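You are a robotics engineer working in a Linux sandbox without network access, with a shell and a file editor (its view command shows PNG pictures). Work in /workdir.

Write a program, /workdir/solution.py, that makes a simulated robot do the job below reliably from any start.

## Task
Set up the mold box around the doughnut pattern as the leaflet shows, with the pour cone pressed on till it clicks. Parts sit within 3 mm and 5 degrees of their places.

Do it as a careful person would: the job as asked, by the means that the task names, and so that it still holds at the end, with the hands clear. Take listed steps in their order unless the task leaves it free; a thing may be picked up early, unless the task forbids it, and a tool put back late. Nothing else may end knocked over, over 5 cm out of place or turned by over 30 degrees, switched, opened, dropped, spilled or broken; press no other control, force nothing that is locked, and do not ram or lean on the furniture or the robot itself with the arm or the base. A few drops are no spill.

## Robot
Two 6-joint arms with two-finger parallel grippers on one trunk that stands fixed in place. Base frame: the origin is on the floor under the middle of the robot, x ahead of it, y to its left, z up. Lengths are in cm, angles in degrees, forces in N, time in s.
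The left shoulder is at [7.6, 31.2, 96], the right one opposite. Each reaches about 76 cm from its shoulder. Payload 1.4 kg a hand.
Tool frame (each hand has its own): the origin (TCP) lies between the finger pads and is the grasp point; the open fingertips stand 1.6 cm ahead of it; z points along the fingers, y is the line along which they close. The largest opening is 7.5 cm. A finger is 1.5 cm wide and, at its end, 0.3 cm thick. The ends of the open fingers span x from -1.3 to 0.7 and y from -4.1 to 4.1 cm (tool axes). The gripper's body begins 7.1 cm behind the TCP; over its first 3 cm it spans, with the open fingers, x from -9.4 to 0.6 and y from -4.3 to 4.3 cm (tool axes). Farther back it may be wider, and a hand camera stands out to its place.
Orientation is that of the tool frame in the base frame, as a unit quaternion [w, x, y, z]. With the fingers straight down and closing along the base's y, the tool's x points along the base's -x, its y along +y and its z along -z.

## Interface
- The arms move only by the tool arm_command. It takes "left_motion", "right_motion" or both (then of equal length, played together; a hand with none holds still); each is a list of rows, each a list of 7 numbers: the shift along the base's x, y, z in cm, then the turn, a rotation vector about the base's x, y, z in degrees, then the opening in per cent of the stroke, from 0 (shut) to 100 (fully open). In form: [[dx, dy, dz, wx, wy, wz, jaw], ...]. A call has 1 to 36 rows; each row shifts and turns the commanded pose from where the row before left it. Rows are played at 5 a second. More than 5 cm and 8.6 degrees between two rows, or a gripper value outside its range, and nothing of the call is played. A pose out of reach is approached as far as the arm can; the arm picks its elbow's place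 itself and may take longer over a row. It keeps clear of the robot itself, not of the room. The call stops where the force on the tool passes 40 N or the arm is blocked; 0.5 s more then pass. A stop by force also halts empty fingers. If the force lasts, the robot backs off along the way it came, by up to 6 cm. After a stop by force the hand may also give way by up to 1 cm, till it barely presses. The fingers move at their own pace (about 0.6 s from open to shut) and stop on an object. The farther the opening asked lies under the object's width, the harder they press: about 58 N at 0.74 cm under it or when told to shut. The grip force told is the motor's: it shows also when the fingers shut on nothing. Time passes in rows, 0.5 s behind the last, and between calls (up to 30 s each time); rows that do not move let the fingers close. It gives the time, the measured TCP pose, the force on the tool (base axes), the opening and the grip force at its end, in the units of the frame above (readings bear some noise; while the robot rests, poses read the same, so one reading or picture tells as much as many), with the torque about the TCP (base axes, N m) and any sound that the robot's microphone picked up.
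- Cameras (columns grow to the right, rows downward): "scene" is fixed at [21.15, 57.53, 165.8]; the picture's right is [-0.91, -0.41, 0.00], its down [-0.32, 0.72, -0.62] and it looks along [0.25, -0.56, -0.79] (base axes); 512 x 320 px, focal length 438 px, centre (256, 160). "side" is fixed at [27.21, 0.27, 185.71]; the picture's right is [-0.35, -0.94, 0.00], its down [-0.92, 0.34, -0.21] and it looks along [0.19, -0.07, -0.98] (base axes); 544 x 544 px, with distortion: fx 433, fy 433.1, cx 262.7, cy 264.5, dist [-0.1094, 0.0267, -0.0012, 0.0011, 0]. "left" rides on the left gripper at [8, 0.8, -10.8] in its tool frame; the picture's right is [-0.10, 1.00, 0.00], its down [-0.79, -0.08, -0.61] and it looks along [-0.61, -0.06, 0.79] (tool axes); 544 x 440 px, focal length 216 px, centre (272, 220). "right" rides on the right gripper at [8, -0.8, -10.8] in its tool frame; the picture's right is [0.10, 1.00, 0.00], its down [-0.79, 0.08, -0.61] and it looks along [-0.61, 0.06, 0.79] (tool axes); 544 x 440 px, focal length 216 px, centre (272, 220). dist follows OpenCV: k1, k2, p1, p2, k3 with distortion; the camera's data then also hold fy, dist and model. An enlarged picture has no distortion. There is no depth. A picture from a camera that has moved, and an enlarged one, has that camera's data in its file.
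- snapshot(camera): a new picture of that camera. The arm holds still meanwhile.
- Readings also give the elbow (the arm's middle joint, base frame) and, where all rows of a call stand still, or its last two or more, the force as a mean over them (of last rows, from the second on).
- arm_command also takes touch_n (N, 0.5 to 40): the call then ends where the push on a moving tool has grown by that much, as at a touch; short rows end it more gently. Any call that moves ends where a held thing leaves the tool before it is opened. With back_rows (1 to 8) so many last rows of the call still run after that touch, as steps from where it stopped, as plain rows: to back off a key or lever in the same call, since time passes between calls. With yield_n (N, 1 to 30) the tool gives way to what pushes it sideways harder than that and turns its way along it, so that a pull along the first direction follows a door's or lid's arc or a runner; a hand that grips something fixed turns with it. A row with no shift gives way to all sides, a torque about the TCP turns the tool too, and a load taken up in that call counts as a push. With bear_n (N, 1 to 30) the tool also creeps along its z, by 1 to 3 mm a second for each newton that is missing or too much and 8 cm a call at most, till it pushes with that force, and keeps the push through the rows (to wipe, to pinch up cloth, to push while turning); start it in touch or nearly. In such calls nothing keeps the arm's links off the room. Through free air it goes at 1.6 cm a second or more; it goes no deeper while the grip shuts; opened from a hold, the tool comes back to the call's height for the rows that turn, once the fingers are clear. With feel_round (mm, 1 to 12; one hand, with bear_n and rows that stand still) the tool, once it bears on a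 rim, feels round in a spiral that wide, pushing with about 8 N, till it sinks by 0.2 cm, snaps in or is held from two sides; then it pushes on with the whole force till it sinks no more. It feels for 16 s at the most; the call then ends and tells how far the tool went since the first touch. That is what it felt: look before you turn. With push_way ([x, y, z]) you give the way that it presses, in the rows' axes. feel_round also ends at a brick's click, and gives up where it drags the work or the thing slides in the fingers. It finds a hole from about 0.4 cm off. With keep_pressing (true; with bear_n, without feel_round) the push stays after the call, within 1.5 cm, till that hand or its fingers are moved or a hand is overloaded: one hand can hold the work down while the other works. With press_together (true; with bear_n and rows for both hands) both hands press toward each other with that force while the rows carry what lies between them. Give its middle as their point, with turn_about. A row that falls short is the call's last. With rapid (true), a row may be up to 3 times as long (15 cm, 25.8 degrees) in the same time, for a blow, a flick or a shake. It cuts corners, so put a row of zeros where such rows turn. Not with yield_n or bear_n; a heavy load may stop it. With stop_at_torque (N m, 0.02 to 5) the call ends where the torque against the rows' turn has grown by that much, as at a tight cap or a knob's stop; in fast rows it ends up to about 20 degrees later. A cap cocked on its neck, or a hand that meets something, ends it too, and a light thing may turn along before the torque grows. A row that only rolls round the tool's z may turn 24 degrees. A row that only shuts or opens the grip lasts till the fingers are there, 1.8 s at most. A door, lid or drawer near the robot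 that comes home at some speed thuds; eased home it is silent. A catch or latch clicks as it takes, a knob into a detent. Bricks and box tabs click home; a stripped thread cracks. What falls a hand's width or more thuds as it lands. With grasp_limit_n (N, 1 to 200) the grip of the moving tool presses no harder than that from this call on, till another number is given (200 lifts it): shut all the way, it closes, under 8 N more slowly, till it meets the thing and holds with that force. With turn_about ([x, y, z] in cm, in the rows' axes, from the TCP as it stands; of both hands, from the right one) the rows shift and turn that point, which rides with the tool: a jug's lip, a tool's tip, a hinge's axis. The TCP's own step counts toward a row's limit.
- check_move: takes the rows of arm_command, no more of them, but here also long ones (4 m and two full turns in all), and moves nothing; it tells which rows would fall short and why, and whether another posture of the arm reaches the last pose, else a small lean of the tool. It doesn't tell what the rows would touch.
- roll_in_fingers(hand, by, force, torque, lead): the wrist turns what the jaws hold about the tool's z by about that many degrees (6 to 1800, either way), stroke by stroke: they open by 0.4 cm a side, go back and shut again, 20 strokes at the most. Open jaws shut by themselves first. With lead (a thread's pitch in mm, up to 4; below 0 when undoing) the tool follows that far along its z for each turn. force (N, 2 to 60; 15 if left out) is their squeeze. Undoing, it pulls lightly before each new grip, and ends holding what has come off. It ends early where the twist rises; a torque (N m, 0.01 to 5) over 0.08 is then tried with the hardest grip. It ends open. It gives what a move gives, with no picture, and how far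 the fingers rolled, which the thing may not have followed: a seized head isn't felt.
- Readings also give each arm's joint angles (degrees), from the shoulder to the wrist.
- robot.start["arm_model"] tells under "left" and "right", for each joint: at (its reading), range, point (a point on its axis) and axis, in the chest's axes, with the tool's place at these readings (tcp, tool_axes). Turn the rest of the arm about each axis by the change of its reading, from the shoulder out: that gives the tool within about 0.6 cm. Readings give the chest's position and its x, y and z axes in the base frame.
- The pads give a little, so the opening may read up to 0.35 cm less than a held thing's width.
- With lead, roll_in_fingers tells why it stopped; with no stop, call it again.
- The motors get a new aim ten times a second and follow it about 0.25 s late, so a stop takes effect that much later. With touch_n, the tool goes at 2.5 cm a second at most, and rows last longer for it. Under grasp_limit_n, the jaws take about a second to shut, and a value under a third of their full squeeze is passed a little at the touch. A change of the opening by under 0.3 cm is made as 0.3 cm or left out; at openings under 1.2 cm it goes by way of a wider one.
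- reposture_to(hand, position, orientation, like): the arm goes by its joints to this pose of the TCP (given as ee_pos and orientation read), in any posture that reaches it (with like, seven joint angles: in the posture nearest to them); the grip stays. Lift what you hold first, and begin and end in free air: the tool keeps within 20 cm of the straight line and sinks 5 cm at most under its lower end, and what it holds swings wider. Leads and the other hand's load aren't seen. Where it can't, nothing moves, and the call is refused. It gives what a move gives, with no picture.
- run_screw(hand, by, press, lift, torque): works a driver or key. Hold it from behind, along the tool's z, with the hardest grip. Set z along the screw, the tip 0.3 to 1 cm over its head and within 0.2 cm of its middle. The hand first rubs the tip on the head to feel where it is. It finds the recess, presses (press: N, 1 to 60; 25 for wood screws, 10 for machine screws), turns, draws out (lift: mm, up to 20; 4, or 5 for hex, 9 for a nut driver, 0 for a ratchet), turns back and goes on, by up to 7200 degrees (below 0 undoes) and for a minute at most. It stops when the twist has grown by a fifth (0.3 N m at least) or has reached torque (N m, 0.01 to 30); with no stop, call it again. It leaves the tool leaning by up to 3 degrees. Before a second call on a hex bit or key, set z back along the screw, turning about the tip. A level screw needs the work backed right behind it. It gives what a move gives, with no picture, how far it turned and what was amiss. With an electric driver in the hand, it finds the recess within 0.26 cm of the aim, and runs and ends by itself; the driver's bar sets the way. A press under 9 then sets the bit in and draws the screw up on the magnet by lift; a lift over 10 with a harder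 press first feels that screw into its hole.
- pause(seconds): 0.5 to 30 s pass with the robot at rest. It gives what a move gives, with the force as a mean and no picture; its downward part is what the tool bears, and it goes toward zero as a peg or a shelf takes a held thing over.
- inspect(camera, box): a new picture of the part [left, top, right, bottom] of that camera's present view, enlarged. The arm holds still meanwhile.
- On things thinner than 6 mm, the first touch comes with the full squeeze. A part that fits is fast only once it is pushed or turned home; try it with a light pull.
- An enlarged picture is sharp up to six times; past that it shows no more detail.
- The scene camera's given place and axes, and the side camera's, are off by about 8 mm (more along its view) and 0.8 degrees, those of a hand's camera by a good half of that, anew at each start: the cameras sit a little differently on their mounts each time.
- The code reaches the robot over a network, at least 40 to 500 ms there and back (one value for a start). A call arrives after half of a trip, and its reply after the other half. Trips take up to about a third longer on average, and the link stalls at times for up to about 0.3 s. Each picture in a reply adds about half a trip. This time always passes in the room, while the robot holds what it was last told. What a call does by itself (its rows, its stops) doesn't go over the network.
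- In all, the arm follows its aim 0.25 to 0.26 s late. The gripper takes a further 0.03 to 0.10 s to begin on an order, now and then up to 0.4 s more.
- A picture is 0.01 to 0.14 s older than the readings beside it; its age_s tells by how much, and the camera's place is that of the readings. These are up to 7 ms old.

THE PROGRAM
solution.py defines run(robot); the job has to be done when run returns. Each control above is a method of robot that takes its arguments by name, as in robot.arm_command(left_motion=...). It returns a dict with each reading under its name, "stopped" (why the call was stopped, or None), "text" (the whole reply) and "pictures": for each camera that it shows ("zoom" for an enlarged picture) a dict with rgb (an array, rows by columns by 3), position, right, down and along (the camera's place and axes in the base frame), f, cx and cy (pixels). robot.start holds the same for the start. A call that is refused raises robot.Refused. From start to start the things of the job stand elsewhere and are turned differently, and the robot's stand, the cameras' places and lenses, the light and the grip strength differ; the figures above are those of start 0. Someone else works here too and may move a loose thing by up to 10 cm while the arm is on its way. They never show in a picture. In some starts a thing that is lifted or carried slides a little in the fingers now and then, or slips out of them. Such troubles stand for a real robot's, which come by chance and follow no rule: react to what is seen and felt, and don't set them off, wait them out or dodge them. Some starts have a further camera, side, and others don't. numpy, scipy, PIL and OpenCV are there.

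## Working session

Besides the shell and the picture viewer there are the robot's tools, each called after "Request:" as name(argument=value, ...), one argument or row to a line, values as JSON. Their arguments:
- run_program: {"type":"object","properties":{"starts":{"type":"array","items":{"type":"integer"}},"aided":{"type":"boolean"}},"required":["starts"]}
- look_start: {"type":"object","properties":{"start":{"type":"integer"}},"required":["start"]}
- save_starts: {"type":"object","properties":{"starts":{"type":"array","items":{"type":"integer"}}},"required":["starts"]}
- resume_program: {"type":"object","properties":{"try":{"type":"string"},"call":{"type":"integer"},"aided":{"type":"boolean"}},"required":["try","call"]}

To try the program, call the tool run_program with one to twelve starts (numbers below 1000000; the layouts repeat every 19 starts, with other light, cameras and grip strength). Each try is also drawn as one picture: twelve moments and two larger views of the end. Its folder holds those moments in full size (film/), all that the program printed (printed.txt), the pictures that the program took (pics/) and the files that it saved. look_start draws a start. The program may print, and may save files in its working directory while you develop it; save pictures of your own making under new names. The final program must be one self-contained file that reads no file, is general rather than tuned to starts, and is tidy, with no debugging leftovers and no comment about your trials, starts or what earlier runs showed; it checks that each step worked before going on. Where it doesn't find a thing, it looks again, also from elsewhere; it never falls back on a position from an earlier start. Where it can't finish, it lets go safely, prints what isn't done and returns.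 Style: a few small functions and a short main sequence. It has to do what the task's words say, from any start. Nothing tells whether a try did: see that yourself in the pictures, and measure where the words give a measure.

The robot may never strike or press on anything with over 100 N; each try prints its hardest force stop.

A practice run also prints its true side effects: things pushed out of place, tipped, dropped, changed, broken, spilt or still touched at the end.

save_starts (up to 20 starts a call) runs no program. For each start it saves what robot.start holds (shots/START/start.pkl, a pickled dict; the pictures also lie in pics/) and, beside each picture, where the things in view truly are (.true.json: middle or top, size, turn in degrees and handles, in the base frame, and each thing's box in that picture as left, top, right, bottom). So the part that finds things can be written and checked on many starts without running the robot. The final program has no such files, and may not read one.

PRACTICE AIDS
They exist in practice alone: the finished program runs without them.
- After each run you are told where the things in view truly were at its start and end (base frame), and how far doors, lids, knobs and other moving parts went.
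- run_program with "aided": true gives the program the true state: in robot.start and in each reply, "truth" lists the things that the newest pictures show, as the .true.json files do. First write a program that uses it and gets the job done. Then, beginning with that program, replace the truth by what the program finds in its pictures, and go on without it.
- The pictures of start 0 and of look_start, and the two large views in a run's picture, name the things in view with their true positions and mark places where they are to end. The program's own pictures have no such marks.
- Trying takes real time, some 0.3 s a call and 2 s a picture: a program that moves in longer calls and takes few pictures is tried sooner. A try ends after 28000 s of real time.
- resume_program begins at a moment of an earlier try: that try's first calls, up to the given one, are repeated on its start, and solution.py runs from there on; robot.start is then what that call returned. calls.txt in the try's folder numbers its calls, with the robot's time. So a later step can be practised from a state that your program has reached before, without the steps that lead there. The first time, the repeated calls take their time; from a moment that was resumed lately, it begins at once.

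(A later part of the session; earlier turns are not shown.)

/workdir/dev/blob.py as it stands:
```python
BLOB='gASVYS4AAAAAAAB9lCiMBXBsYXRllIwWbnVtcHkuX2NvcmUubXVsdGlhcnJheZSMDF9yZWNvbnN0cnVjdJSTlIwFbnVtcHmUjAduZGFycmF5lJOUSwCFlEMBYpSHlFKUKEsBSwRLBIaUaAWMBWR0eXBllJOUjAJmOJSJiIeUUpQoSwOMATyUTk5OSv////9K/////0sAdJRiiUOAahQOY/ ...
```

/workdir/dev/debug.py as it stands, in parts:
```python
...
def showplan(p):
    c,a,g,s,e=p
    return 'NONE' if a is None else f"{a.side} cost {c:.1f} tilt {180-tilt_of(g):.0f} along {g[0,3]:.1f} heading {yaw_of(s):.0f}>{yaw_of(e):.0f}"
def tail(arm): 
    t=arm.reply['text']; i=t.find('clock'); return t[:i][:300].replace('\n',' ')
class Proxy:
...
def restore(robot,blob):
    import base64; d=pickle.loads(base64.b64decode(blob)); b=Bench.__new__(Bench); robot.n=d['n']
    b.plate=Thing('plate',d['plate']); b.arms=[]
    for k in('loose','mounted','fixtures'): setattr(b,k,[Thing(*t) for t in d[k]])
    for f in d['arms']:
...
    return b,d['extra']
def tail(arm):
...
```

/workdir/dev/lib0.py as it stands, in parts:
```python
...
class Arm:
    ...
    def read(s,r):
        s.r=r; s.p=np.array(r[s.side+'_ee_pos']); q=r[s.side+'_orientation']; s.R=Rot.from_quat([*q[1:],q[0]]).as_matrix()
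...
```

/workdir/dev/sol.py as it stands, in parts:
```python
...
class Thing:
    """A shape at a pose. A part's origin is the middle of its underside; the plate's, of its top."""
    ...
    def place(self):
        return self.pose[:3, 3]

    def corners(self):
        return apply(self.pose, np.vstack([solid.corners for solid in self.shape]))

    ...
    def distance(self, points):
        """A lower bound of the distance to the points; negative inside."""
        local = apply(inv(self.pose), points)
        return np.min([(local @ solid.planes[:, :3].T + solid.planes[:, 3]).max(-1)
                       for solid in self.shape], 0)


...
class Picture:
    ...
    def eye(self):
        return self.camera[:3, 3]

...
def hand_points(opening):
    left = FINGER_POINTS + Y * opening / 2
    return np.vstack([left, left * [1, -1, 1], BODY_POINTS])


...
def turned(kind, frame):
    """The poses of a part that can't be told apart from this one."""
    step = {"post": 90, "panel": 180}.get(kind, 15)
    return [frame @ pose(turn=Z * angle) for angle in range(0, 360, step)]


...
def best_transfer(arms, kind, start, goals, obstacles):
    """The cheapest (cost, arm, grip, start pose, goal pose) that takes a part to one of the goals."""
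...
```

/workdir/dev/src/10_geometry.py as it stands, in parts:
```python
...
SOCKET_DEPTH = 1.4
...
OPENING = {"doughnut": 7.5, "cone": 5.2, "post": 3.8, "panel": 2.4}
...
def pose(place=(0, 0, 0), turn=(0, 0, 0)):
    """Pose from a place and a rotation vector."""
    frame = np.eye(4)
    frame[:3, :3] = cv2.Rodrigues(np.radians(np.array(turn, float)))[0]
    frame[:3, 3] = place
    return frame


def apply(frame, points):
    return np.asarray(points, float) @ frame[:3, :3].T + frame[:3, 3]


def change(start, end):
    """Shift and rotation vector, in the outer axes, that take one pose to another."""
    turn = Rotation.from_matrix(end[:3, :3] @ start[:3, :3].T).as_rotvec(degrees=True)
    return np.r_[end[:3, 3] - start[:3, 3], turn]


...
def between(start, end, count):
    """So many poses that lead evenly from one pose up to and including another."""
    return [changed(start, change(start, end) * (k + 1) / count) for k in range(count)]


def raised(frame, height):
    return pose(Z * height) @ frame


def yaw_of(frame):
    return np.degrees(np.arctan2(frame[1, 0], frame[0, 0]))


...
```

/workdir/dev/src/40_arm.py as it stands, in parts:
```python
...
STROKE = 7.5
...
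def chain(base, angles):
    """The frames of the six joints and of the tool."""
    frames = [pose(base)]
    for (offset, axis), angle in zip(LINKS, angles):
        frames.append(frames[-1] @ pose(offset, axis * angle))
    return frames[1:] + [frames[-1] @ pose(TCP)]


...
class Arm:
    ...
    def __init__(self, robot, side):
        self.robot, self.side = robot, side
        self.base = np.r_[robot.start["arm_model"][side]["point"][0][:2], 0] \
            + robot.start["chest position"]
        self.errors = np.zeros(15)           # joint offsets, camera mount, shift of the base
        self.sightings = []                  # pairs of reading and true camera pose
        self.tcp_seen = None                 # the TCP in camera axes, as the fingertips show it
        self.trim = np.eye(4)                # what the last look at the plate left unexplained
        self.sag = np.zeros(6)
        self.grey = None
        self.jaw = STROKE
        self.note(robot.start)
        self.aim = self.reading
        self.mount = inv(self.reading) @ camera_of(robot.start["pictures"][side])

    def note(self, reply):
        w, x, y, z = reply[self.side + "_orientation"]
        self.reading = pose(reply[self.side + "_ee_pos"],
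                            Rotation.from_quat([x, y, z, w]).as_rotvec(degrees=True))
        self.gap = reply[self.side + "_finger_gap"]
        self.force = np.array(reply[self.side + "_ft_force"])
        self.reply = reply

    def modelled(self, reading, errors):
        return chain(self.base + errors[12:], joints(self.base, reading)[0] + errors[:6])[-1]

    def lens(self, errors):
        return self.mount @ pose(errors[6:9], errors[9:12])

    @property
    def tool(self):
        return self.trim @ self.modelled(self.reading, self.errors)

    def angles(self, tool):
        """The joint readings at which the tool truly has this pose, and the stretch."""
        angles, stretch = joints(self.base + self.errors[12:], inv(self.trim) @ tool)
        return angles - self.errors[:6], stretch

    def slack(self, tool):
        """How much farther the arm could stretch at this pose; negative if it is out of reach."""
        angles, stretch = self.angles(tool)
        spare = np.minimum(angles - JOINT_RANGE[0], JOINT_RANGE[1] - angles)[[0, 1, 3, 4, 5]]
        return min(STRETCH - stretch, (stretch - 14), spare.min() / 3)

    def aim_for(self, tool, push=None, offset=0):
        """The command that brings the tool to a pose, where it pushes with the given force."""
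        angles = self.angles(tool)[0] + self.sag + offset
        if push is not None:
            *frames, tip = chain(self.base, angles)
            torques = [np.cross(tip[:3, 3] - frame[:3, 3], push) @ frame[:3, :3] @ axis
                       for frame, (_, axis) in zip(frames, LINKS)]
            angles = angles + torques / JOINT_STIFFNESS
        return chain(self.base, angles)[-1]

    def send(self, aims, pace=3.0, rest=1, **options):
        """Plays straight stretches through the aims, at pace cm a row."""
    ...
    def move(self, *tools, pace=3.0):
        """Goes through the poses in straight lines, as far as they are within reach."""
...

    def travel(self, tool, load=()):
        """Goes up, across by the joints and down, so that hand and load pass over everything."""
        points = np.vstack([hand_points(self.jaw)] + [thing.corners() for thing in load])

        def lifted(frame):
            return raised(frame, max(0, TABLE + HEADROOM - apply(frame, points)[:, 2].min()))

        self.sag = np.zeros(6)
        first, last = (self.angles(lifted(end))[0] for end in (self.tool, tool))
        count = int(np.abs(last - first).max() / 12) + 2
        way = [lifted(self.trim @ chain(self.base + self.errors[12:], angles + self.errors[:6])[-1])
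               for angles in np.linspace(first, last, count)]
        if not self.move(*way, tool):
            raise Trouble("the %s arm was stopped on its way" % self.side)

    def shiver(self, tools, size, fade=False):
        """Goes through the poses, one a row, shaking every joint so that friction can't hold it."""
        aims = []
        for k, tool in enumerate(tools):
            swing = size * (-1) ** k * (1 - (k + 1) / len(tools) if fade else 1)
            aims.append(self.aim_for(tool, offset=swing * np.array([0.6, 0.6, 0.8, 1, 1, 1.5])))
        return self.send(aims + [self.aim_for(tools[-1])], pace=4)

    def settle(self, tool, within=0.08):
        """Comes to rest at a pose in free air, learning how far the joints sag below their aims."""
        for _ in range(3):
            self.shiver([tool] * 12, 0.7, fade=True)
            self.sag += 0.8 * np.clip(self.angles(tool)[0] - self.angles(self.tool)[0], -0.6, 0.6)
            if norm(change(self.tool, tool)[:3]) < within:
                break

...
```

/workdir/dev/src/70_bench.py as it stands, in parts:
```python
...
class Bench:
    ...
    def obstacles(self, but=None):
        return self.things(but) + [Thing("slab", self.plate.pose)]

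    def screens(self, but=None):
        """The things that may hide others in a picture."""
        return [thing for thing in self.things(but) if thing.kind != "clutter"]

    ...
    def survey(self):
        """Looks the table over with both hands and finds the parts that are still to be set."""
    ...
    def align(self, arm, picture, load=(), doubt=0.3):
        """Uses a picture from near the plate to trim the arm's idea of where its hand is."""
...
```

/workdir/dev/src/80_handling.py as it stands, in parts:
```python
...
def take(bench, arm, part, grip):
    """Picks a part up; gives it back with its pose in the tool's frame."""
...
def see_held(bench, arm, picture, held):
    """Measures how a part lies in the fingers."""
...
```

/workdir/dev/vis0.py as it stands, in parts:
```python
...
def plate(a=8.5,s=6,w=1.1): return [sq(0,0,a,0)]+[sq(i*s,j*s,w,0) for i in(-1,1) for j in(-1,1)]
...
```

```bash
cd /workdir/dev; cat src/50_finding.py src/60_planning.py src/70_bench.py src/80_handling.py
```

```text
# ---------------------------------------------------------------- finding things

CELL = 0.25
GRID = np.stack(np.meshgrid(np.arange(22, 92, CELL), np.arange(-55, 55, CELL), indexing="ij"), -1)


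def plan_view(picture, image, height, hidden_by=()):
    """An image of the picture laid onto the level at this height, and where that level is seen."""
    points = np.dstack([GRID, np.full(GRID.shape[:2], TABLE + height)])
    pixels = picture.project(points)
    seen = picture.contains(pixels)
    for thing in hidden_by:
        shadow = np.zeros(image.shape[:2], np.float32)
        for solid in thing.shape:
            corners = np.clip(picture.project(apply(thing.pose, solid.corners)), -9e3, 9e3)
            cv2.fillConvexPoly(shadow, cv2.convexHull(corners.astype(np.int32)), 1)
        seen &= sample(cv2.dilate(shadow, np.ones((9, 9))), pixels) < 0.1
    return sample(image, pixels), seen


def peaks(score, count, apart):
    """The highest cells of a plan view, as (score, x, y), at least so many cm apart."""
    score, found = score.copy(), []
    for _ in range(count):
        cell = np.unravel_index(np.argmax(score), score.shape)
        found.append((score[cell], *GRID[cell]))
        score[norm(GRID - GRID[cell], axis=2) < apart] = -np.inf
    return found


def plate_guesses(picture, hand):
    """Plate poses whose rim and sockets line up with the directions of the picture's edges."""
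    view, seen = plan_view(picture, picture.rgb, PLATE_TOP, hand)
    view = cv2.GaussianBlur(view, (0, 0), 0.7)
    slope = cv2.Sobel(view, -1, 0, 1) + 1j * cv2.Sobel(view, -1, 1, 0)
    field = (slope ** 2).sum(2) / ((np.abs(slope) ** 2).sum(2) + 0.06) * seen
    field = [cv2.GaussianBlur(np.float32(part), (0, 0), 1.5) for part in (field.real, field.imag)]
    sides = [(solid.corners[:, :2].mean(0), np.ptp(solid.corners[:, 0]) / 2)
             for solid in SHAPES["plate"]]
    rim = np.array([(complex(*middle) + normal * half * (1 + 1j * t), normal)
                    for middle, half in sides for normal in (1, 1j, -1, -1j)
                    for t in np.linspace(-0.9, 0.9, 30 if half > 2 else 5)])
    guesses = []
    for yaw, scale in itertools.product(range(-45, 45, 5), (0.92, 1, 1.08)):
        places, normals = (rim * np.exp(1j * np.radians(yaw))).T
        cells = np.rint(np.c_[places.real, places.imag] * scale / CELL).astype(int) + 54
        kernel = np.zeros((109, 109), complex)
        np.add.at(kernel, tuple(cells.T), normals ** 2)
        score = cv2.filter2D(field[0], -1, kernel.real) + cv2.filter2D(field[1], -1, kernel.imag)
        value, x, y = peaks(score, 1, 0)[0]
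        guesses.append((value, x, y, yaw, scale))
    poses = []
    for _, x, y, yaw, scale in sorted(guesses, reverse=True)[:5]:
        place = picture.eye + (np.array([x, y, TABLE + PLATE_TOP]) - picture.eye) / scale
        poses.append(pose(place, Z * yaw))
    return poses


def find_plate(picture, hand):
    fits = [fit(picture, Thing("plate", guess), [1, 1, 1.5, 4, 4, 4], hand)
            for guess in plate_guesses(picture, hand)]
    best = max(fits, key=lambda plate: plate.count * plate.support)
    return best if best.support > 0.85 and best.count > 70 else None


def table_grey(picture, plate):
    angles = np.radians(np.arange(0, 360, 3))
    ring = [(r * np.cos(a), r * np.sin(a), -PLATE_TOP) for r in (12.5, 15) for a in angles]
    pixels = picture.project(apply(plate.pose, ring))
    return np.median(sample(picture.data["rgb"], pixels[picture.contains(pixels)]), 0)


def agreement(pictures, measure, heights):
    """Plan view of how well all pictures, at all these heights, bear out a measure of colour."""
    total, count = 0, 0
    for picture in pictures:
        image = np.float32(measure(picture.rgb))
        for height in heights:
            view, seen = plan_view(picture, image, height, picture.hand)
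            total, count = total + view * seen, count + seen
    return np.float32(total / (count + 0.3 * len(heights)))


def standing(kind, x, y, yaw=0):
    return Thing(kind, pose([x, y, TABLE + (RACK_FLOOR if kind == "panels" else 0)], Z * yaw))


def refit(picture, thing, others, doubt=0.6, yaws=(0,)):
    """The best fit of a thing that stands on the table within about doubt cm of its old place."""
    span = np.clip(2.5 * doubt * picture.focal / norm(thing.place - picture.eye), 5, 48)
    spread = [doubt, doubt, 0.2, 0.5, 0.5, 8 if thing.kind in ("post", "panels") else 2]
    fits = [fit(picture, Thing(thing.kind, thing.pose @ pose(turn=Z * yaw), thing.shape), spread,
                others + picture.hand, span) for yaw in yaws]
    return max(fits, key=lambda found: found.support)


def detect(kind, pictures, known, number, plate):
    """Up to so many things of a kind that stand on the table and show in several pictures."""
    colour, heights, yaws, blur = {"doughnut": ("icing", (1.4,), (0,), 1.5),
                                   "cone": ("cone", (2, 3.4), (0,), 0.7),
                                   "post": ("post", (0.5, 3.5, 6.5), (0, 30, 60), 0.4),
                                   "panels": ("panels", (3, 5.5), range(-80, 90, 20), 3)}[kind]
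    score = agreement(pictures, lambda rgb: likeness(colour, rgb), heights)
    score = (cv2.GaussianBlur(score, (0, 0), blur / CELL)
             - cv2.GaussianBlur(score, (0, 0), (2 * blur + 1.5) / CELL))
    score[np.abs((GRID - plate.place[:2]) @ plate.pose[:2, :2]).max(2) < 9] = -1
    rated = []
    for _, x, y in peaks(score, 3 * number + 2, 2.5 * blur + 1):
        guess = standing(kind, x, y)
        near = sorted(pictures, key=lambda picture: norm(picture.eye - guess.place))
        near = [picture for picture in near if len(outline(picture, guess, picture.hand)[0])
                > 0.6 * len(outline(picture, guess, [])[0]) + 8][:4]
        fits = [refit(picture, guess, known, 0.5 + blur / 4, yaws) for picture in near]
        if len(fits) > 1:
            middle = np.median([found.place for found in fits], 0)
            merits = [found.support * ramp(norm(found.place - middle), 1.5, 0.5) for found in fits]
            rated.append((np.mean(merits), fits[np.argmax(merits)]))
    things = []
    for merit, found in sorted(rated, key=lambda pair: -pair[0]):
        if merit > (0.45 if kind == "panels" else 0.6) and \
                all(norm(found.place - other.place) > 2.6 for other in things):
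            things.append(standing(kind, *found.place[:2], yaw_of(found.pose)))
    return things[:number]


def detect_clutter(pictures, known):
    """Low coloured things other than the known ones, as columns."""
    score = agreement(pictures, lambda rgb: ramp(np.ptp(rgb, axis=-1) / rgb.max(-1).clip(0.5),
                                                 0.15, 0.3), (1, 2.8))
    places = GRID[::5, ::5][score[::5, ::5] > 0.85]
    for thing in known:
        places = places[thing.distance(np.c_[places, np.full(len(places), TABLE + 1)]) > 1.2]
    return [standing("clutter", x, y) for x, y in places
            if any(norm(thing.place[:2] - (x, y)) < 16 for thing in known)]
# ---------------------------------------------------------------- planning grasps

def surface(shape, spacing):
    """Points that cover a shape: its solids' corners, and points on the lines between them."""
    points = []
    for solid in shape:
        corners = solid.corners[::max(1, len(solid.corners) // 16)]
        for a, b in itertools.combinations(corners, 2):
            points += list(np.linspace(a, b, int(norm(a - b) / spacing) + 2))
    points = np.array(points)
    return points[np.unique(np.rint(points / spacing), axis=0, return_index=True)[1]]


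FINGER_POINTS = np.vstack([surface(finger(1)[:2], 0.45), surface(finger(1)[2:], 0.9)])
BODY_POINTS = np.vstack([surface(SHAPES["palm"], 1.4), surface(SHAPES["camera"], 0.8)])


def hand_points(opening):
    left = FINGER_POINTS + Y * opening / 2
    return np.vstack([left, left * [1, -1, 1], BODY_POINTS])


def clearance(points, obstacles):
    points = points[points[:, 2] < max(points[:, 2].min() + 0.1, TABLE + 10)]
    gaps = [points[:, 2].min() - TABLE + 0.4, 2]
    for thing in obstacles:
        near = points[norm(points[:, :2] - thing.place[:2], axis=1) < thing.radius + 2]
        if len(near):
            gaps.append(thing.distance(near).min())
    return min(gaps)


def grips(kind):
    """Ways to hold a part: (cost, tool pose in the part's frame)."""
    height, bite = {"doughnut": (1.0, 1.15), "cone": (2.9, 0.6),
                    "post": (5.2, 0.0), "panel": (4.4, 0.0)}[kind]
    for tilt in range(10, 70, 5):
        for along in ((-3.6, -2.4, -1.2, 0, 1.2) if kind == "panel" else (0,)):
            cost = abs(tilt - 20) / (20 if kind == "cone" else 50) + abs(along) / 6
            yield cost, tool_pose([along, 0, height], 0, tilt) @ pose(-Z * bite)


def turned(kind, frame):
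    """The poses of a part that can't be told apart from this one."""
    step = {"post": 90, "panel": 180}.get(kind, 15)
    return [frame @ pose(turn=Z * angle) for angle in range(0, 360, step)]


def best_stance(arm, frames, grip, opening, obstacles):
    """The pose among these in which the arm holds the part most comfortably, and the cost."""
    rated = [(np.inf, None)]
    for frame in frames:
        tool = frame @ grip
        if (tool[:2, 0] @ (tool[:2, 3] - arm.base[:2])) > 0.3 * norm(tool[:2, 3] - arm.base[:2]):
            continue
        slack = min(arm.slack(tool), arm.slack(raised(tool, 4)))
        if slack > 0.2:
            room = clearance(apply(tool, hand_points(opening)), obstacles)
            if room > 0.1:
                twist = np.abs(arm.angles(tool)[0][4:]).sum() / 200
                rated.append((twist + 1.5 * ramp(slack, 3, 0) ** 2 + 3 * ramp(room, 1.3, 0) ** 2,
                              frame))
    return min(rated, key=lambda pair: pair[0])


def best_transfer(arms, kind, start, goals, obstacles):
    """The cheapest (cost, arm, grip, start pose, goal pose) that takes a part to one of the goals."""
    rated = [(np.inf, None, None, None, None)]
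    for arm, (cost, grip) in itertools.product(arms, grips(kind)):
        taking, source = best_stance(arm, turned(kind, start), grip, OPENING[kind], obstacles)
        if cost + taking < min(plan[0] for plan in rated):
            setting, goal = best_stance(arm, goals, grip, WIDTH[kind] + 0.8, obstacles)
            rated.append((cost + taking + setting, arm, grip, source, goal))
    return min(rated, key=lambda plan: plan[0])
# ---------------------------------------------------------------- the bench

VIEWS = [([40, 8, 99], -5, 18), ([44, 6, 97], -25, 28), ([46, 16, 97], -70, 25),
         ([43, 24, 101], 0, 30), ([40, 36, 102], -20, 12), ([35, 24, 101], 0, 3)]
PARKING = ([27, 42, 102], 0, 5)


def mirrored(arm, view):
    """A view, given for the left arm, as a tool pose of either arm."""
    (x, y, z), heading, tilt = view
    side = np.sign(arm.base[1])
    return tool_pose([x, y * side, z], heading * side, tilt)


class Bench:
    """What is known of the things on the table. The plate, as first seen, fixes the frame."""

    def __init__(self, robot):
        self.arms = [Arm(robot, side) for side in ("left", "right")]
        self.plate = None
        self.loose = []                      # parts that wait on the table or in the rack
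        self.mounted = []                    # parts on the plate, with poses in its frame
        self.fixtures = []                   # the rack and other things to keep clear of

    def things(self, but=None):
        on_plate = [Thing("pin", np.eye(4))] + self.mounted
        return [Thing(thing.kind, self.plate.pose @ thing.pose) for thing in on_plate] \
            + [thing for thing in self.loose + self.fixtures if thing is not but]

    def obstacles(self, but=None):
        return self.things(but) + [Thing("slab", self.plate.pose)]

    def screens(self, but=None):
        """The things that may hide others in a picture."""
        return [thing for thing in self.things(but) if thing.kind != "clutter"]

    def park(self, arm):
        if norm(change(arm.tool, mirrored(arm, PARKING))[:3]) > 5:
            arm.travel(mirrored(arm, PARKING))

    def call(self, arm):
        """Makes room for this arm."""
        for other in self.arms:
            if other is not arm:
                self.park(other)

    def sight(self, arm, picture):
        """Uses a picture from afar to calibrate the arm against the plate."""
        if arm.sightings:
            seen = fit(picture, self.plate, [0.5] * 3 + [1.5] * 3, picture.hand + self.screens(),
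                       pivot=picture.camera)
            seen = seen if seen.support > 0.85 and seen.count > 70 else None
        else:
            seen = find_plate(picture, picture.hand)
            if seen:
                arm.grey = table_grey(picture, seen)
                arm.see_fingertips(picture)
        if seen:
            self.plate = self.plate or Thing("plate", pose([*seen.place[:2], TABLE + PLATE_TOP],
                                                           Z * yaw_of(seen.pose)))
            arm.sightings.append((arm.reading, self.plate.pose @ inv(seen.pose) @ picture.camera))
            arm.calibrate()

    def views(self, arm):
        """Poses to look from: high over the table, then, once the plate is known, low before it."""
        yield from (mirrored(arm, view) for view in VIEWS)
        if arm.sightings:
            way = self.plate.place - arm.base
            for swing, tilt in ((-30, 40), (30, 25)):
                view = tool_pose(self.plate.place - 5 * way / norm(way) + 12 * Z,
                                 np.degrees(np.arctan2(way[1], way[0])) + swing, tilt)
                if arm.slack(view) > 0:
                    yield view

    def survey(self):
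        """Looks the table over with both hands and finds the parts that are still to be set."""
        pictures = []
        for arm in self.arms:
            self.call(arm)
            arm.trim, arm.jaw, looks = np.eye(4), STROKE, []
            for view in self.views(arm):
                arm.travel(view)
                arm.settle(view)
                picture = arm.look()
                looks.append((picture.data, arm.reading))
                self.sight(arm, picture)
            if len(arm.sightings) < 3:
                raise Trouble("the base plate was not found")
            pictures += [arm.picture(*look) for look in looks]
        self.loose, self.fixtures = [], []
        for kind, number in (("doughnut", 1), ("cone", 1), ("post", 4)):
            number -= sum(part.kind == kind for part in self.mounted)
            if number:
                self.loose += detect(kind, pictures, self.screens(), number, self.plate)
        for row in detect("panels", pictures, self.screens(), 1, self.plate):
            self.fixtures.append(Thing("rack", raised(row.pose, -RACK_FLOOR)))
            self.loose += [Thing("panel", row.pose @ pose(Y * RACK_PITCH * k))
                           for k in (-1.5, -0.5, 0.5, 1.5)]
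        self.fixtures += detect_clutter(pictures, self.obstacles())

    def align(self, arm, picture, load=(), doubt=0.3):
        """Uses a picture from near the plate to trim the arm's idea of where its hand is."""
        seen = fit(picture, self.plate, [doubt] * 3 + [2.5 * doubt] * 3,
                   picture.hand + self.screens() + list(load), span=14, pivot=arm.tool)
        if seen.support < 0.8 or seen.count < 40:
            return False
        shift = self.plate.pose @ inv(seen.pose)
        arm.trim, picture.camera = shift @ arm.trim, shift @ picture.camera
        picture.hand = arm.fingers()
        return True


# ---------------------------------------------------------------- taking parts

SQUEEZE = {"doughnut": 5, "cone": 200, "post": 200, "panel": 200}


def examine(bench, arm, part):
    """Measures a waiting part from where the hand is now; False if it isn't at its old place."""
    picture = arm.look()
    bench.align(arm, picture)
    zoom = arm.zoom(picture, part.corners(), 30)
    others = bench.screens(part)
    seen = refit(zoom, part, others, 0.4, (0, -20, 20) if part.kind == "post" else (0,))
    if seen.support < 0.4:
        return False
    part.pose = pose([*seen.place[:2], part.place[2]], Z * yaw_of(seen.pose))
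    arm.trim = raised(arm.trim, part.place[2] - seen.place[2])
    return True


def take(bench, arm, part, grip):
    """Picks a part up; gives it back with its pose in the tool's frame."""
    kind = part.kind
    rise = HEIGHT[kind] - apply(grip, 1.6 * Z)[2] + 2.5
    arm.trim, arm.jaw = np.eye(4), OPENING[kind]
    bench.call(arm)
    arm.travel(raised(part.pose @ grip, rise))
    if not examine(bench, arm, part):
        raise Trouble("the %s is not where it was" % kind)
    arm.settle(raised(part.pose @ grip, rise - 1), 0.2)
    arm.move(part.pose @ grip, pace=1.0)
    arm.shiver([part.pose @ grip] * 8, 0.5, fade=True)
    held = Thing(kind, inv(arm.tool) @ part.pose)
    held.pose[1, 3] = 0
    arm.grip(0, SQUEEZE[kind])
    if abs(arm.gap - WIDTH[kind] + 0.15) > 0.35:
        raise Trouble("the grasp missed the %s" % kind)
    bench.loose.remove(part)
    arm.move(raised(arm.tool, 2.5), pace=0.8)
    return held


def see_held(bench, arm, picture, held):
    """Measures how a part lies in the fingers."""
    guess = Thing(held.kind, arm.tool @ held.pose)
    seen = fit(arm.zoom(picture, guess.corners(), 20), guess, [0.2, 0.06, 0.2, 0.5, 2.5, 0.5],
               picture.hand, span=20, pivot=arm.tool)
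    if seen.support < 0.4:
        return False
    held.pose = inv(arm.tool) @ seen.pose
    return True
```

```bash
cd /workdir/dev; cat debug.py m2.py m1.py m4.py ck.sh off.py; cat t11.py
```

```text
import pickle, time, os
np.set_printoptions(precision=2,suppress=True,linewidth=200)
_fit=fit; DBG={'n':0,'on':True}
def overlay(pic,things,others=()):
    im=np.clip(pic.rgb*130,0,255).astype(np.uint8)
    for k,t in enumerate(things):
        P,N=outline(pic,t,others)
        for u in pic.project(P): cv2.circle(im,tuple(int(v) for v in np.round(u*16)),10,((255,0,0),(0,255,0))[k%2],-1,cv2.LINE_AA,4)
    return im
def fit(picture,thing,spread,others=(),span=12,pivot=None):
    r=_fit(picture,thing,spread,others,span,pivot)
    if DBG['on']:
        DBG['n']+=1; os.makedirs('fits',exist_ok=True); name='fits/%03d_%s'%(DBG['n'],thing.kind)
        im=overlay(picture,[r],others); cv2.putText(im,'%d %s %.2f %d'%(DBG['n'],thing.kind,r.support,r.count),(4,18),0,0.6,(255,255,0),2)
        cv2.imwrite(name+'.jpg',im[...,::-1],[1,92])
        P=thing.pose if pivot is None else pivot
        print('  fit',DBG['n'],thing.kind,'%.2f'%r.support,int(r.count),'sw %.1f'%r.swell,change(np.eye(4),inv(P)@r.pose@inv(thing.pose)@P))
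    return r
def quiet(f):
    def g(*a,**k):
        was=DBG['on']; DBG['on']=False
        try: return f(*a,**k)
        finally: DBG['on']=was
    return g
Bench.survey=quiet(Bench.survey)
def showplan(p):
    c,a,g,s,e=p
    return 'NONE' if a is None else f"{a.side} cost {c:.1f} tilt {180-tilt_of(g):.0f} along {g[0,3]:.1f} heading {yaw_of(s):.0f}>{yaw_of(e):.0f}"
def tail(arm): 
    t=arm.reply['text']; i=t.find('clock'); return t[:i][:300].replace('\n',' ')
class Proxy:
    def __init__(s,r,n=0): s.r=r; s.n=n; s.start=r.start; s.Refused=r.Refused; s.log=open('replies.txt','w')
    def __getattr__(s,k):
        def f(**a):
            s.n+=1; x=getattr(s.r,k)(**a)
            if k not in('snapshot','inspect'): s.log.write(f'--- {s.n} {k}\n'+x['text']+'\n'); s.log.flush()
            return x
        return f
def checkpoint(b,name,**extra):
    T=lambda L:[(t.kind,t.pose) for t in L]
    d=dict(plate=b.plate.pose,loose=T(b.loose),mounted=T(b.mounted),fixtures=T(b.fixtures),extra=extra,n=b.arms[0].robot.n,
           arms=[{k:v for k,v in a.__dict__.items() if k not in('robot','reply')} for a in b.arms])
    pickle.dump(d,open(f'ck_{name}.pkl','wb')); print('CHECKPOINT',name,'call',d['n'])
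def restore(robot,blob):
    import base64; d=pickle.loads(base64.b64decode(blob)); b=Bench.__new__(Bench); robot.n=d['n']
    b.plate=Thing('plate',d['plate']); b.arms=[]
    for k in('loose','mounted','fixtures'): setattr(b,k,[Thing(*t) for t in d[k]])
    for f in d['arms']:
        a=Arm.__new__(Arm); a.sag=np.zeros(6); a.__dict__.update(f); a.robot=robot; b.arms.append(a)
    return b,d['extra']
def tail(arm):
    return ' '.join(l for l in arm.reply['text'].split('\n') if not l.startswith(('left','right','chest','clock')))[:330]
def look(b,arm,held):
    p=arm.look(); b.align(arm,p,[Thing(held.kind,arm.tool@held.pose)]); see_held(b,arm,p,held)
def fetch(b,kind,goals,pick=None):
    for tries in range(3):
        plans=[(best_transfer(b.arms,kind,t.pose,goals,b.obstacles(t)),t) for t in b.loose if t.kind==kind]
        plan,part=min(plans,key=lambda x:x[0][0]); print(kind,showplan(plan))
        _,arm,grip,part.pose,goal=plan
        try: return arm,take(b,arm,part,grip),goal
        except Trouble as e:
            print(e); arm.grip(OPENING[kind]); b.survey(); b.loose=[t for t in b.loose if b.obstacles()[-1].distance(t.place[None]*[1,1,0]+Z*75)[0]>0.5]
def off(goal,arm,held): return change(goal,arm.tool@held.pose)
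def run(robot):
    robot=Proxy(robot); b=Bench(robot); b.survey(); checkpoint(b,'survey')
    for kind,z in (('doughnut',0),('cone',1.8)):
        arm,held,goal=fetch(b,kind,turned(kind,raised(b.plate.pose,z)))
        arm.travel(raised(goal,4-z)@inv(held.pose),[held]); look(b,arm,held)
        T=raised(goal,3.2-z)@inv(held.pose); arm.move(T); arm.settle(T); look(b,arm,held); print(off(goal,arm,held))
        if kind=='cone':
            checkpoint(b,'cone',arm=b.arms.index(arm),held=held.pose,goal=goal)
            for h in (1.0,.7,.4,.2,0,-.15,-.3,-.45,-.6):
                arm.send(arm.shiver(arm.aim_for(raised(goal,h)@inv(held.pose)),.3,6)); print(h,off(goal,arm,held),arm.force,tail(arm))
                if h<.3: look(b,arm,held); print('    ',off(goal,arm,held))
        else:
            T=raised(goal,0.2)@inv(held.pose); arm.move(T,pace=.5); print(off(goal,arm,held),arm.force,tail(arm))
        arm.send([arm.reading]); arm.grip(OPENING[kind]); arm.move(raised(arm.tool,6)); b.mounted.append(Thing(kind,inv(b.plate.pose)@goal))
    checkpoint(b,'posts')
    arm,held,goal=fetch(b,'post',turned('post',b.plate.pose@pose([6,-6,-1.4])))
    arm.travel(raised(goal,3.4)@inv(held.pose),[held]); look(b,arm,held)
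    T=raised(goal,2.2)@inv(held.pose); arm.move(T); arm.settle(T); look(b,arm,held); print(off(goal,arm,held))
    checkpoint(b,'post',arm=b.arms.index(arm),held=held.pose,goal=goal)
def leaning(goal,corner,lean,inset,depth):
    c=np.r_[corner,0.]; axis=np.cross(Z,c)/norm(c)
    return goal@pose(c*(1.03-inset)+Z*(SOCKET_DEPTH-depth),axis*lean)@pose(-c)
def run(robot):
    robot=Proxy(robot); b,x=restore(robot,BLOB); rng=np.random.default_rng(0)
    arm,held,goal=fetch(b,'post',turned('post',b.plate.pose@pose([6,-6,-1.4])))
    load=lambda:[Thing('post',arm.tool@held.pose)]
    at=lambda h:raised(goal,h)@inv(held.pose)
    arm.travel(pose([-5,0,6])@at(0),[held]); b.align(arm,arm.look(),load())
    for trial in range(8):
        arm.move(at(4)); arm.settle(at(4)); h=held.pose.copy(); p=arm.look(); b.align(arm,p,load(),.12); see_held(b,arm,p,held); DBG['on']=False; print('slid',change(h,held.pose))
        e=pose(rng.uniform(-1,1,3)*[.25,.25,.1]); corner=(-1,-1) if trial%2 else (-1,1)
        T=lambda *a:e@leaning(goal,corner,*a)@inv(held.pose)
        arm.move(T(14,.35,-.7)); arm.settle(T(14,.35,-.7)); print('trial',trial,e[:3,3],'miss',change(T(14,.35,-.7),arm.tool))
        last=T(14,.35,-.7); c=np.r_[corner,0]
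        for step,n in (((14,.35,.35),6),((14,-.35,.6),8),((0,-.3,.8),14),((0,0,1.6),8)):
            arm.shiver(between(last,T(*step),n),.3); last=T(*step)
            P=inv(goal)@arm.tool@held.pose; print('    ',step,apply(P,c)-c*1.03-Z*1.4,change(np.eye(4),P)[3:],arm.force,tail(arm)[:60])
        if P[2,3]<.4:
            arm.shiver([at(0)]*8,.3,True); arm.grip(3); arm.settle(raised(goal,.05)@tool_pose([0,0,5.2],0,40)); held.pose=inv(arm.tool)@goal; held.pose[1,3]=0; arm.grip(0); arm.shiver(between(at(0),at(1.8),8),.3)
        else: arm.move(raised(arm.tool,1),pace=.5)
#!/bin/bash
# usage: ck.sh runfolder name -> blob.py
echo "BLOB='$(base64 -w0 /workdir/runs/$1/ck_$2.pkl)'" > /workdir/dev/blob.py
python3 -c "import pickle;print('call',pickle.load(open('/workdir/runs/$1/ck_$2.pkl','rb'))['n'])"
import pickle, numpy as np, cv2, json, glob, time
from sol import *
np.set_printoptions(precision=2,suppress=True,linewidth=200)
class Fake:
    def __init__(s,start): s.start=start; s.next=None
    def snapshot(s,camera): return {'pictures':{camera:s.next}}
def survey(n):
    st,log=pickle.load(open(f'/workdir/runs/007_start{n}/log.pkl','rb')); return Fake(st),log
def truth(n):
    out={}
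    for f in glob.glob(f'/workdir/shots/{n}/pics/*.true.json'):
        d=json.load(open(f)); d=d if isinstance(d,list) else d.get('things',d)
        for t in d: out[(t['name'],tuple(t.get('middle',t.get('top'))))]=t
    return list(out.values())
def draw(pic,things,others=(),scale=1,cols=((255,0,0),(0,255,0),(255,255,0),(0,255,255))):
    im=np.clip(pic.rgb*130,0,255).astype(np.uint8)
    im=cv2.resize(im,None,fx=scale,fy=scale,interpolation=cv2.INTER_CUBIC)
    for k,t in enumerate(things):
        P,N=outline(pic,t,others)
        for u in (pic.project(P)+.5)*scale-.5: cv2.circle(im,tuple(int(v) for v in np.round(u*16)),10,cols[k%len(cols)],-1,cv2.LINE_AA,4)
    return im
def sheet(ims,name,cols=4,size=None):
    if size: ims=[cv2.resize(i,size,interpolation=cv2.INTER_AREA) for i in ims]
    h=max(i.shape[0] for i in ims); w=max(i.shape[1] for i in ims)
    M=np.zeros((h*((len(ims)+cols-1)//cols),w*cols,3),np.uint8)
    for k,i in enumerate(ims): M[k//cols*h:k//cols*h+i.shape[0],k%cols*w:k%cols*w+i.shape[1]]=i
    cv2.imwrite('/workdir/pics/'+name+'.png',M[...,::-1])
def truth(n):
    out={}
    for f in glob.glob(f'/workdir/shots/{n}/pics/*.true.json'):
        for t in json.load(open(f))['things']: out[(t['name'],tuple(t['centre']))]=t
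    return list(out.values())
Fake.inspect=lambda s,camera,box:{'pictures':{'zoom':s.zoom}}
PLATES={0:(52.8,5.5),1:(47.8,.5),2:(47.8,-9.5),3:(47.8,.5),4:(47.8,-9.5),5:(47.8,.5),6:(57.8,.5),7:(47.8,5.5),8:(52.8,5.5),9:(47.8,5.5),10:(52.8,5.5),11:(47.8,10.5),12:(47.8,.5),13:(52.8,5.5),14:(52.8,5.5),15:(52.8,10.5),16:(47.8,.5),17:(52.8,5.5),18:(57.8,-9.5)}
def world(n):
    K={'doughnut pattern':'doughnut','pour cone':'cone','corner post':'post','mold panel':'panel'}
    L=[Thing(K[t['name']],pose(np.array(t['centre'])-Z*HEIGHT[K[t['name']]]/2,Z*t['yaw'])) for t in truth(n) if t['name'] in K]
    P=[t for t in L if t.kind=='panel']
    rack=Thing('rack',pose([*np.mean([p.place for p in P],0)[:2],74],Z*yaw_of(P[0].pose)))
    R=Fake(pickle.load(open(f'/workdir/shots/{n}/start.pkl','rb')))
    return pose([*PLATES[n],75.8]),L,rack,[Arm(R,s) for s in('left','right')]
from off import *
import sys
def show(p): 
    if p[1] is None: return 'NONE'
    c,a,g,s,e=p; return f"{a.side[0]}{c:.1f} t{180-tilt_of(g):.0f} a{g[0,3]:.0f} h{yaw_of(s):.0f}>{yaw_of(e):.0f}"
for n in range(19):
    t0=time.time()
    plate,L,rack,arms=world(n); base=[Thing('slab',plate),Thing('pin',plate),rack]; out=[]
    for k,z in (('doughnut',0),('cone',2)):
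        t=[x for x in L if x.kind==k]
        if not t: out.append('?'); continue
        t=t[0]; L.remove(t); p=best_transfer(arms,k,t.pose,turned(k,plate@pose(Z*z)),base+L); out.append(show(p)); base.append(Thing(k,plate@pose(Z*z)))
    print(n,PLATES[n],' | '.join(out)); out=[]
    for i,j in CORNERS:
        g=plate@pose([6*i,6*j,-1.4]); P=[x for x in L if x.kind=='post']
        r=[(best_transfer(arms,'post',t.pose,turned('post',g),base+[x for x in L if x is not t]),t) for t in P]
        p,t=min(r,key=lambda x:x[0][0]); out.append(show(p)); L.remove(t); base.append(Thing('post',g))
    print('     posts',' | '.join(out)); out=[]
    for g in (pose([6,0,0],Z*90),pose([0,-6,0]),pose([0,6,0]),pose([-6,0,0],Z*90)):
        g=plate@g; P=[x for x in L if x.kind=='panel']
        r=[(best_transfer(arms,'panel',t.pose,turned('panel',raised(g,2.5)),base+[x for x in L if x is not t]),t) for t in P]
        p,t=min(r,key=lambda x:x[0][0]); out.append(show(p)); L.remove(t); base.append(Thing('panel',g))
    print('     panels',' | '.join(out),f'{time.time()-t0:.0f}s',flush=True)
```

View /workdir/start0/pics/000_scene.png

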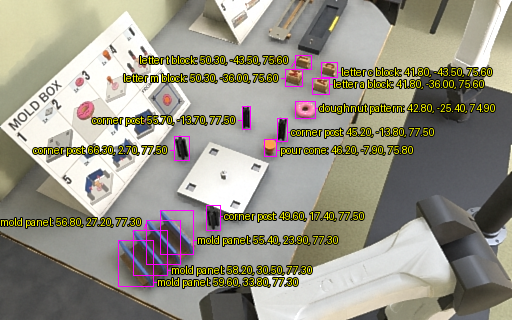

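```bash
cd /workdir/dev; python3 - <<'E'
import re
p='src/40_arm.py'; s=open(p).read()
s=s.replace('''        self.jaw = STROKE
        self.note(robot.start)''','''        self.jaw = STROKE
        self.held = None                     # the part in the fingers, with its pose in the tool's frame
        self.note(robot.start)''')
s=s.replace('''    def angles(self, tool):''','''    @property
    def load(self):
        return [Thing(self.held.kind, self.tool @ self.held.pose)] if self.held else []

    def carrying(self, frame):
        """The tool pose that gives the held part this pose."""
        return frame @ inv(self.held.pose)

    def angles(self, tool):''')
s=s.replace('''        """The command that brings the tool to a pose, where it pushes with the given force."""
        angles = self.angles(tool)[0] + self.sag + offset
        if push is not None:
            *frames, tip = chain(self.base, angles)
            torques = [np.cross(tip[:3, 3] - frame[:3, 3], push) @ frame[:3, :3] @ axis
''','''        """The command that brings the tool to a pose, where its load pushes with the given force."""
        angles = self.angles(tool)[0] + self.sag + offset
        if push is not None:
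            *frames, end = chain(self.base, angles)
            tip = apply(end, self.held.place if self.held else 0 * Z)
            torques = [np.cross(tip - frame[:3, 3], push) @ frame[:3, :3] @ axis
''')
s=s.replace('''    def travel(self, tool, load=()):
        """Goes up, across by the joints and down, so that hand and load pass over everything."""
        points = np.vstack([hand_points(self.jaw)] + [thing.corners() for thing in load])
''','''    def travel(self, tool):
        """Goes up, across by the joints and down, so that hand and load pass over everything."""
        points = np.vstack([hand_points(self.jaw)] + ([self.held.corners()] if self.held else []))
''')
s=s.replace('''    def shiver(self, tools, size, fade=False):
        """Goes through the poses, one a row, shaking every joint so that friction can't hold it."""
        aims = []
        for k, tool in enumerate(tools):
            swing = size * (-1) ** k * (1 - (k + 1) / len(tools) if fade else 1)
            aims.append(self.aim_for(tool, offset=swing * np.array([0.6, 0.6, 0.8, 1, 1, 1.5])))
        return self.send(aims + [self.aim_for(tools[-1])], pace=4)
''','''    def shiver(self, tools, size, fade=False, pushes=None):
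        """Goes through the poses, one a row, shaking every joint so that friction can't hold it."""
        aims, pushes = [], [None] * len(tools) if pushes is None else pushes
        for k, (tool, push) in enumerate(zip(tools, pushes)):
            swing = size * (-1) ** k * (1 - (k + 1) / len(tools) if fade else 1)
            aims.append(self.aim_for(tool, push, swing * np.array([0.6, 0.6, 0.8, 1, 1, 1.5])))
        return self.send(aims + [self.aim_for(tools[-1], pushes[-1])], pace=4)

    def guide(self, *stages, size=0.3):
        """Leads the held part through stages of (rows, its pose, the force it pushes with)."""
        tools, pushes = [], []
        for (_, start, before), (rows, end, after) in zip(stages, stages[1:]):
            tools += [self.carrying(frame) for frame in between(start, end, rows)]
            pushes += list(np.linspace(before, after, rows + 1)[1:])
        return self.shiver(tools, size, pushes=pushes)
''')
open(p,'w').write(s)
p='src/70_bench.py'; s=open(p).read()
s=s.replace("def align(self, arm, picture, load=(), doubt=0.3):","def align(self, arm, picture, doubt=0.3):").replace("self.screens() + list(load)","self.screens() + arm.load")
open(p,'w').write(s)
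p='src/80_handling.py'; s=open(p).read()
s=s.replace('''    arm.move(raised(arm.tool, 2.5), pace=0.8)
    return held
''','''    arm.held = held
    arm.move(raised(arm.tool, 2.5), pace=0.8)
''').replace('def see_held(bench, arm, picture, held):','def see_held(bench, arm, picture):').replace('guess = Thing(held.kind, arm.tool @ held.pose)','guess = arm.load[0]').replace('    held.pose = inv(arm.tool) @ seen.pose','    arm.held.pose = inv(arm.tool) @ seen.pose')
open(p,'w').write(s)
p='debug.py'; s=open(p).read()
s=s.replace("a.sag=np.zeros(6);","a.sag=np.zeros(6); a.held=None;")
s=s.replace("arms=[{k:v for k,v in a.__dict__.items() if k not in('robot','reply')}","arms=[{k:((v.kind,v.pose) if k=='held' and v else v) for k,v in a.__dict__.items() if k not in('robot','reply')}")
s=s.replace("a.robot=robot; b.arms.append(a)","a.robot=robot; a.held=a.held and Thing(*a.held); b.arms.append(a)")
open(p,'w').write(s)
E
cat > m2.py <<'E'
def look(b,arm,doubt=.12):
    p=arm.look(); b.align(arm,p,doubt); see_held(b,arm,p)
def fetch(b,kind,goals,pick=None):
    for tries in range(3):
        plans=[(best_transfer(b.arms,kind,t.pose,goals,b.obstacles(t)),t) for t in b.loose if t.kind==kind]
        plan,part=min(plans,key=lambda x:x[0][0]); print(kind,showplan(plan))
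        _,arm,grip,part.pose,goal=plan
        try: take(b,arm,part,grip); return arm,grip,goal
        except Trouble as e:
            print(e); arm.grip(OPENING[kind]); b.survey(); b.loose=[t for t in b.loose if b.obstacles()[-1].distance(t.place[None]*[1,1,0]+Z*75)[0]>0.5]
def off(goal,arm): return change(goal,arm.load[0].pose)
def leaning(goal,corner,lean,inset,depth):
    c=np.r_[corner,0.]; axis=np.cross(Z,c)/norm(c)
    return goal@pose(c*(1.03-inset)+Z*(SOCKET_DEPTH-depth),axis*lean)@pose(-c)
E
cat > m4.py <<'E'
def run(robot):
    robot=Proxy(robot); b,x=restore(robot,BLOB); rng=np.random.default_rng(0); DBG['on']=False
    arm,grip,goal=fetch(b,'post',turned('post',b.plate.pose@pose([6,-6,-1.4])))
    at=lambda h:arm.carrying(raised(goal,h))
    arm.travel(pose([-5,0,6])@at(0)); b.align(arm,arm.look()); L=16
    for trial in range(10):
        arm.move(at(4)); arm.settle(at(4)); h=arm.held.pose.copy(); look(b,arm); sl=change(h,arm.held.pose)
        e=pose(rng.uniform(-1,1,3)*[.25,.25,.1],Z*rng.uniform(-1.5,1.5)); corner=(-1,-1) if trial%2 else (-1,1)
        T=lambda *a:leaning(goal@e,corner,*a); c=np.r_[corner,0]; side=goal[:3,:3]@c/norm(c)
        S=[(0,T(L,.4,-.7),0*Z),(6,T(L,.4,.3),-1.5*Z),(8,T(L,.05,.45),7*side-2*Z),(4,T(L,.05,.5),7*side-3*Z),(12,T(0,0,.8),4*side-4*Z),(8,T(0,0,1.4),-7*Z)]
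        arm.move(arm.carrying(S[0][1])); arm.settle(arm.carrying(S[0][1])); print('trial',trial,corner,e[:3,3],'%.1f'%yaw_of(e),'slid',sl[[0,2,4]])
        for k in (0,2,3,4):
            arm.guide(*S[k:k+(3 if k==0 else 2)])
            P=inv(goal)@arm.load[0].pose
            if k: print('   ',k,(apply(P,c)-c*1.03-Z*1.4)*np.r_[corner,1],change(np.eye(4),P)[3:].round(0),arm.force.round(0),tail(arm)[:20] if arm.reply['stopped'] else '')
        if P[2,3]<.4:
            arm.shiver([at(0)]*8,.3,True); arm.grip(3); arm.settle(raised(goal,.05)@grip); arm.held.pose=inv(arm.tool)@goal; arm.held.pose[1,3]=0; arm.grip(0); arm.shiver(between(at(0),at(1.8),8),.3)
        else: arm.move(raised(arm.tool,1),pace=.5)
E
./ck.sh 012_start0 posts; ./build.sh debug.py m2.py blob.py m4.py
```

```text
call 110
```

Request:
resume_program(
  try="012_start0",
  call=110,
)

```text
start 0: the program ran to its end; ended at 657 s after 173 calls; force stops 0; side effects: mold post2 is still touched; picture: runs/016_start0/film.png
truly, at the start (base frame, cm): doughnut pattern middle [42.8, -25.4, 74.9], turned 26.0 degrees; corner post middle [49.6, 17.4, 77.5], turned -23.0 degrees; corner post middle [66.3, 2.7, 77.5], turned -17.0 degrees; corner post middle [55.7, -13.7, 77.5], turned 31.0 degrees; corner post middle [45.2, -13.8, 77.5], turned -169.0 degrees; mold panel middle [59.6, 33.8, 77.3], turned -23.0 degrees; mold panel middle [58.2, 30.5, 77.3], turned -23.0 degrees; mold panel middle [56.8, 27.2, 77.3], turned -23.0 degrees; mold panel middle [55.4, 23.9, 77.3], turned -23.0 degrees; pour cone middle [46.2, -7.9, 75.8], turned 124.0 degrees; letter c block middle [41.8, -43.5, 75.6], turned -90.0 degrees; letter a block middle [41.8, -36.0, 75.6], turned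 -90.0 degrees; display sign middle [49.8, 61.2, 83.5], turned 180.0 degrees; letter t block middle [50.3, -43.5, 75.6], turned -90.0 degrees; letter m block middle [50.3, -36.0, 75.6], turned -90.0 degrees; tube lid middle [40.8, 71.0, 74.7], turned 180.0 degrees
truly, at the end (base frame, cm): doughnut pattern middle [52.9, 5.6, 77.1], turned 44.0 degrees; corner post middle [49.6, 17.4, 77.5], turned -23.0 degrees; corner post middle [66.3, 2.7, 77.5], turned -17.0 degrees; corner post middle [59.9, 0.2, 80.1], turned -1.0 degrees; corner post middle [45.2, -13.8, 77.5], turned -169.0 degrees; mold panel middle [59.6, 33.8, 77.3], turned -23.0 degrees; mold panel middle [58.2, 30.5, 77.3], turned -23.0 degrees; mold panel middle [56.8, 27.2, 77.3], turned -23.0 degrees; mold panel middle [55.4, 23.9, 77.3], turned -23.0 degrees; pour cone middle [52.8, 5.5, 79.9], turned 173.0 degrees; mold base middle [52.8, 5.5, 76.5], turned -90.0 degrees; leaflet middle [83.7, 6.5, 87.3], turned -91.0 degrees; slotted block middle [57.5, 28.9, 74.8], turned -113.0 degrees; display sign middle [49.8, 61.2, 83.5], turned 180.0 degrees; letter m block middle [50.3, -36.0, 75.6], turned -90.0 degrees; sign rest middle [49.8, 61.5, 75.0], turned -90.0 degrees
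post right cost 0.7 tilt 40 along 0.0 heading 31>3
trial 0 (-1, 1) [ 0.07 -0.12 -0.09] -1.5 slid [ 0.09  0.25 -0.3 ]
    2 [ 0.2   0.02 -0.53] [-12. -11.  -1.] [1. 0. 4.] 
    3 [-0.04 -0.09 -0.36] [-1. -0. -1.] [-8. -4. 10.] 
    4 [-0.16 -0.29 -0.55] [-1. -1. -1.] [-6. -0. 20.] 
trial 1 (-1, -1) [0.16 0.21 0.02] 0.7 slid [-0.02  0.05 -0.41]
    2 [-0.51 -0.23 -0.34] [ 12. -12.   0.] [0. 2. 6.] 
    3 [-0.78 -0.38 -0.29] [ 1. -1.  0.] [-6. -3. 10.] 
    4 [-1.17 -0.5  -0.48] [ 1. -2.  1.] [-2.  1. 14.] 
trial 2 (-1, 1) [0.02 0.22 0.06] -1.5 slid [ 0.17 -0.1   1.  ]
    2 [ 0.12  0.12 -0.43] [-12. -11.  -1.] [ 1. -1.  0.] 
    3 [ 0.1   0.2  -0.81] [-1. -0. -1.] [-5. -4. -0.] 
    4 [ 0.06  0.   -1.56] [-1.  0. -1.] [-5. -4.  4.] 
trial 3 (-1, -1) [ 0.18 -0.23  0.05] -1.0 slid [ 0.01 -0.03  0.12]
    2 [-0.5   0.31 -0.39] [ 11. -12.  -1.] [-0.  2.  6.] 
    3 [-0.67  0.19 -0.3 ] [ 0. -1. -1.] [-5. -3.  7.] 
    4 [-0.9   0.12 -0.47] [ 0. -2. -1.] [-1.  1. 15.] 
trial 4 (-1, 1) [ 0.18  0.02 -0.04] -0.2 slid [ 0.01 -0.01  0.08]
    2 [ 0.05  0.06 -0.55] [-12. -11.   0.] [-4. -4.  2.] 
    3 [-0.37  0.05 -0.38] [-1. -1.  0.] [ 1.  0. 11.] 
    4 [-0.99 -0.09 -0.6 ] [-1. -2. -1.] [-3. -1. 15.] 
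trial 5 (-1, -1) [-0.24 -0.19  0.03] 0.4 slid [ 0.04 -0.07  0.25]
    2 [ 0.2   0.32 -0.65] [ 12. -11.  -0.] [-0.  0.  1.] 
    3 [ 0.16  0.08 -1.02] [ 0. -0.  0.] [-4. -2. -1.] 
    4 [ 0.09  0.2  -1.57] [-0. -0.  0.] [3. 2. 5.] 
trial 6 (-1, 1) [ 0.06 -0.06  0.1 ] 1.4 slid [ 0.12 -0.06  0.64]
    2 [ 0.25  0.09 -0.44] [-12. -11.   2.] [4. 0. 1.] 
    3 [ 0.24  0.13 -0.86] [-0.  0.  2.] [ 3.  1. -1.] 
    4 [ 0.1  -0.17 -1.53] [-0.  0.  1.] [3. 3. 6.] 
trial 7 (-1, -1) [0.09 0.08 0.04] -0.3 slid [ 0.14 -0.11  0.94]
    2 [-0.55  0.08 -0.33] [ 11. -12.  -1.] [-2. -0.  4.] 
    3 [-0.57 -0.07 -0.21] [ 0. -1. -1.] [-6. -3.  8.] 
    4 [-1.   -0.11 -0.45] [-0. -2. -1.] [-8. -4. 12.] 
trial 8 (-1, 1) [-0.18  0.11  0.01] -0.6 slid [ 0.13 -0.08  1.03]
    2 [ 0.14  0.08 -0.53] [-12. -12.  -0.] [ 2. -2. -0.] 
    3 [ 0.17  0.19 -0.93] [-0. -0. -0.] [ 1. -2. -1.] 
    4 [ 0.01 -0.14 -1.59] [-1. -0. -1.] [1. 2. 6.] 
trial 9 (-1, -1) [-0.01  0.19  0.09] -0.4 slid [ 0.14 -0.05  0.72]
    2 [-0.28 -0.12 -0.38] [ 12. -12.  -1.] [-2. -0.  3.] 
    3 [-0.32 -0.12 -0.25] [-0. -1. -1.] [1. 2. 9.] 
    4 [-1.2  -0.72 -0.4 ] [ 1. -3. -1.] [ 1.  1. 11.]
```

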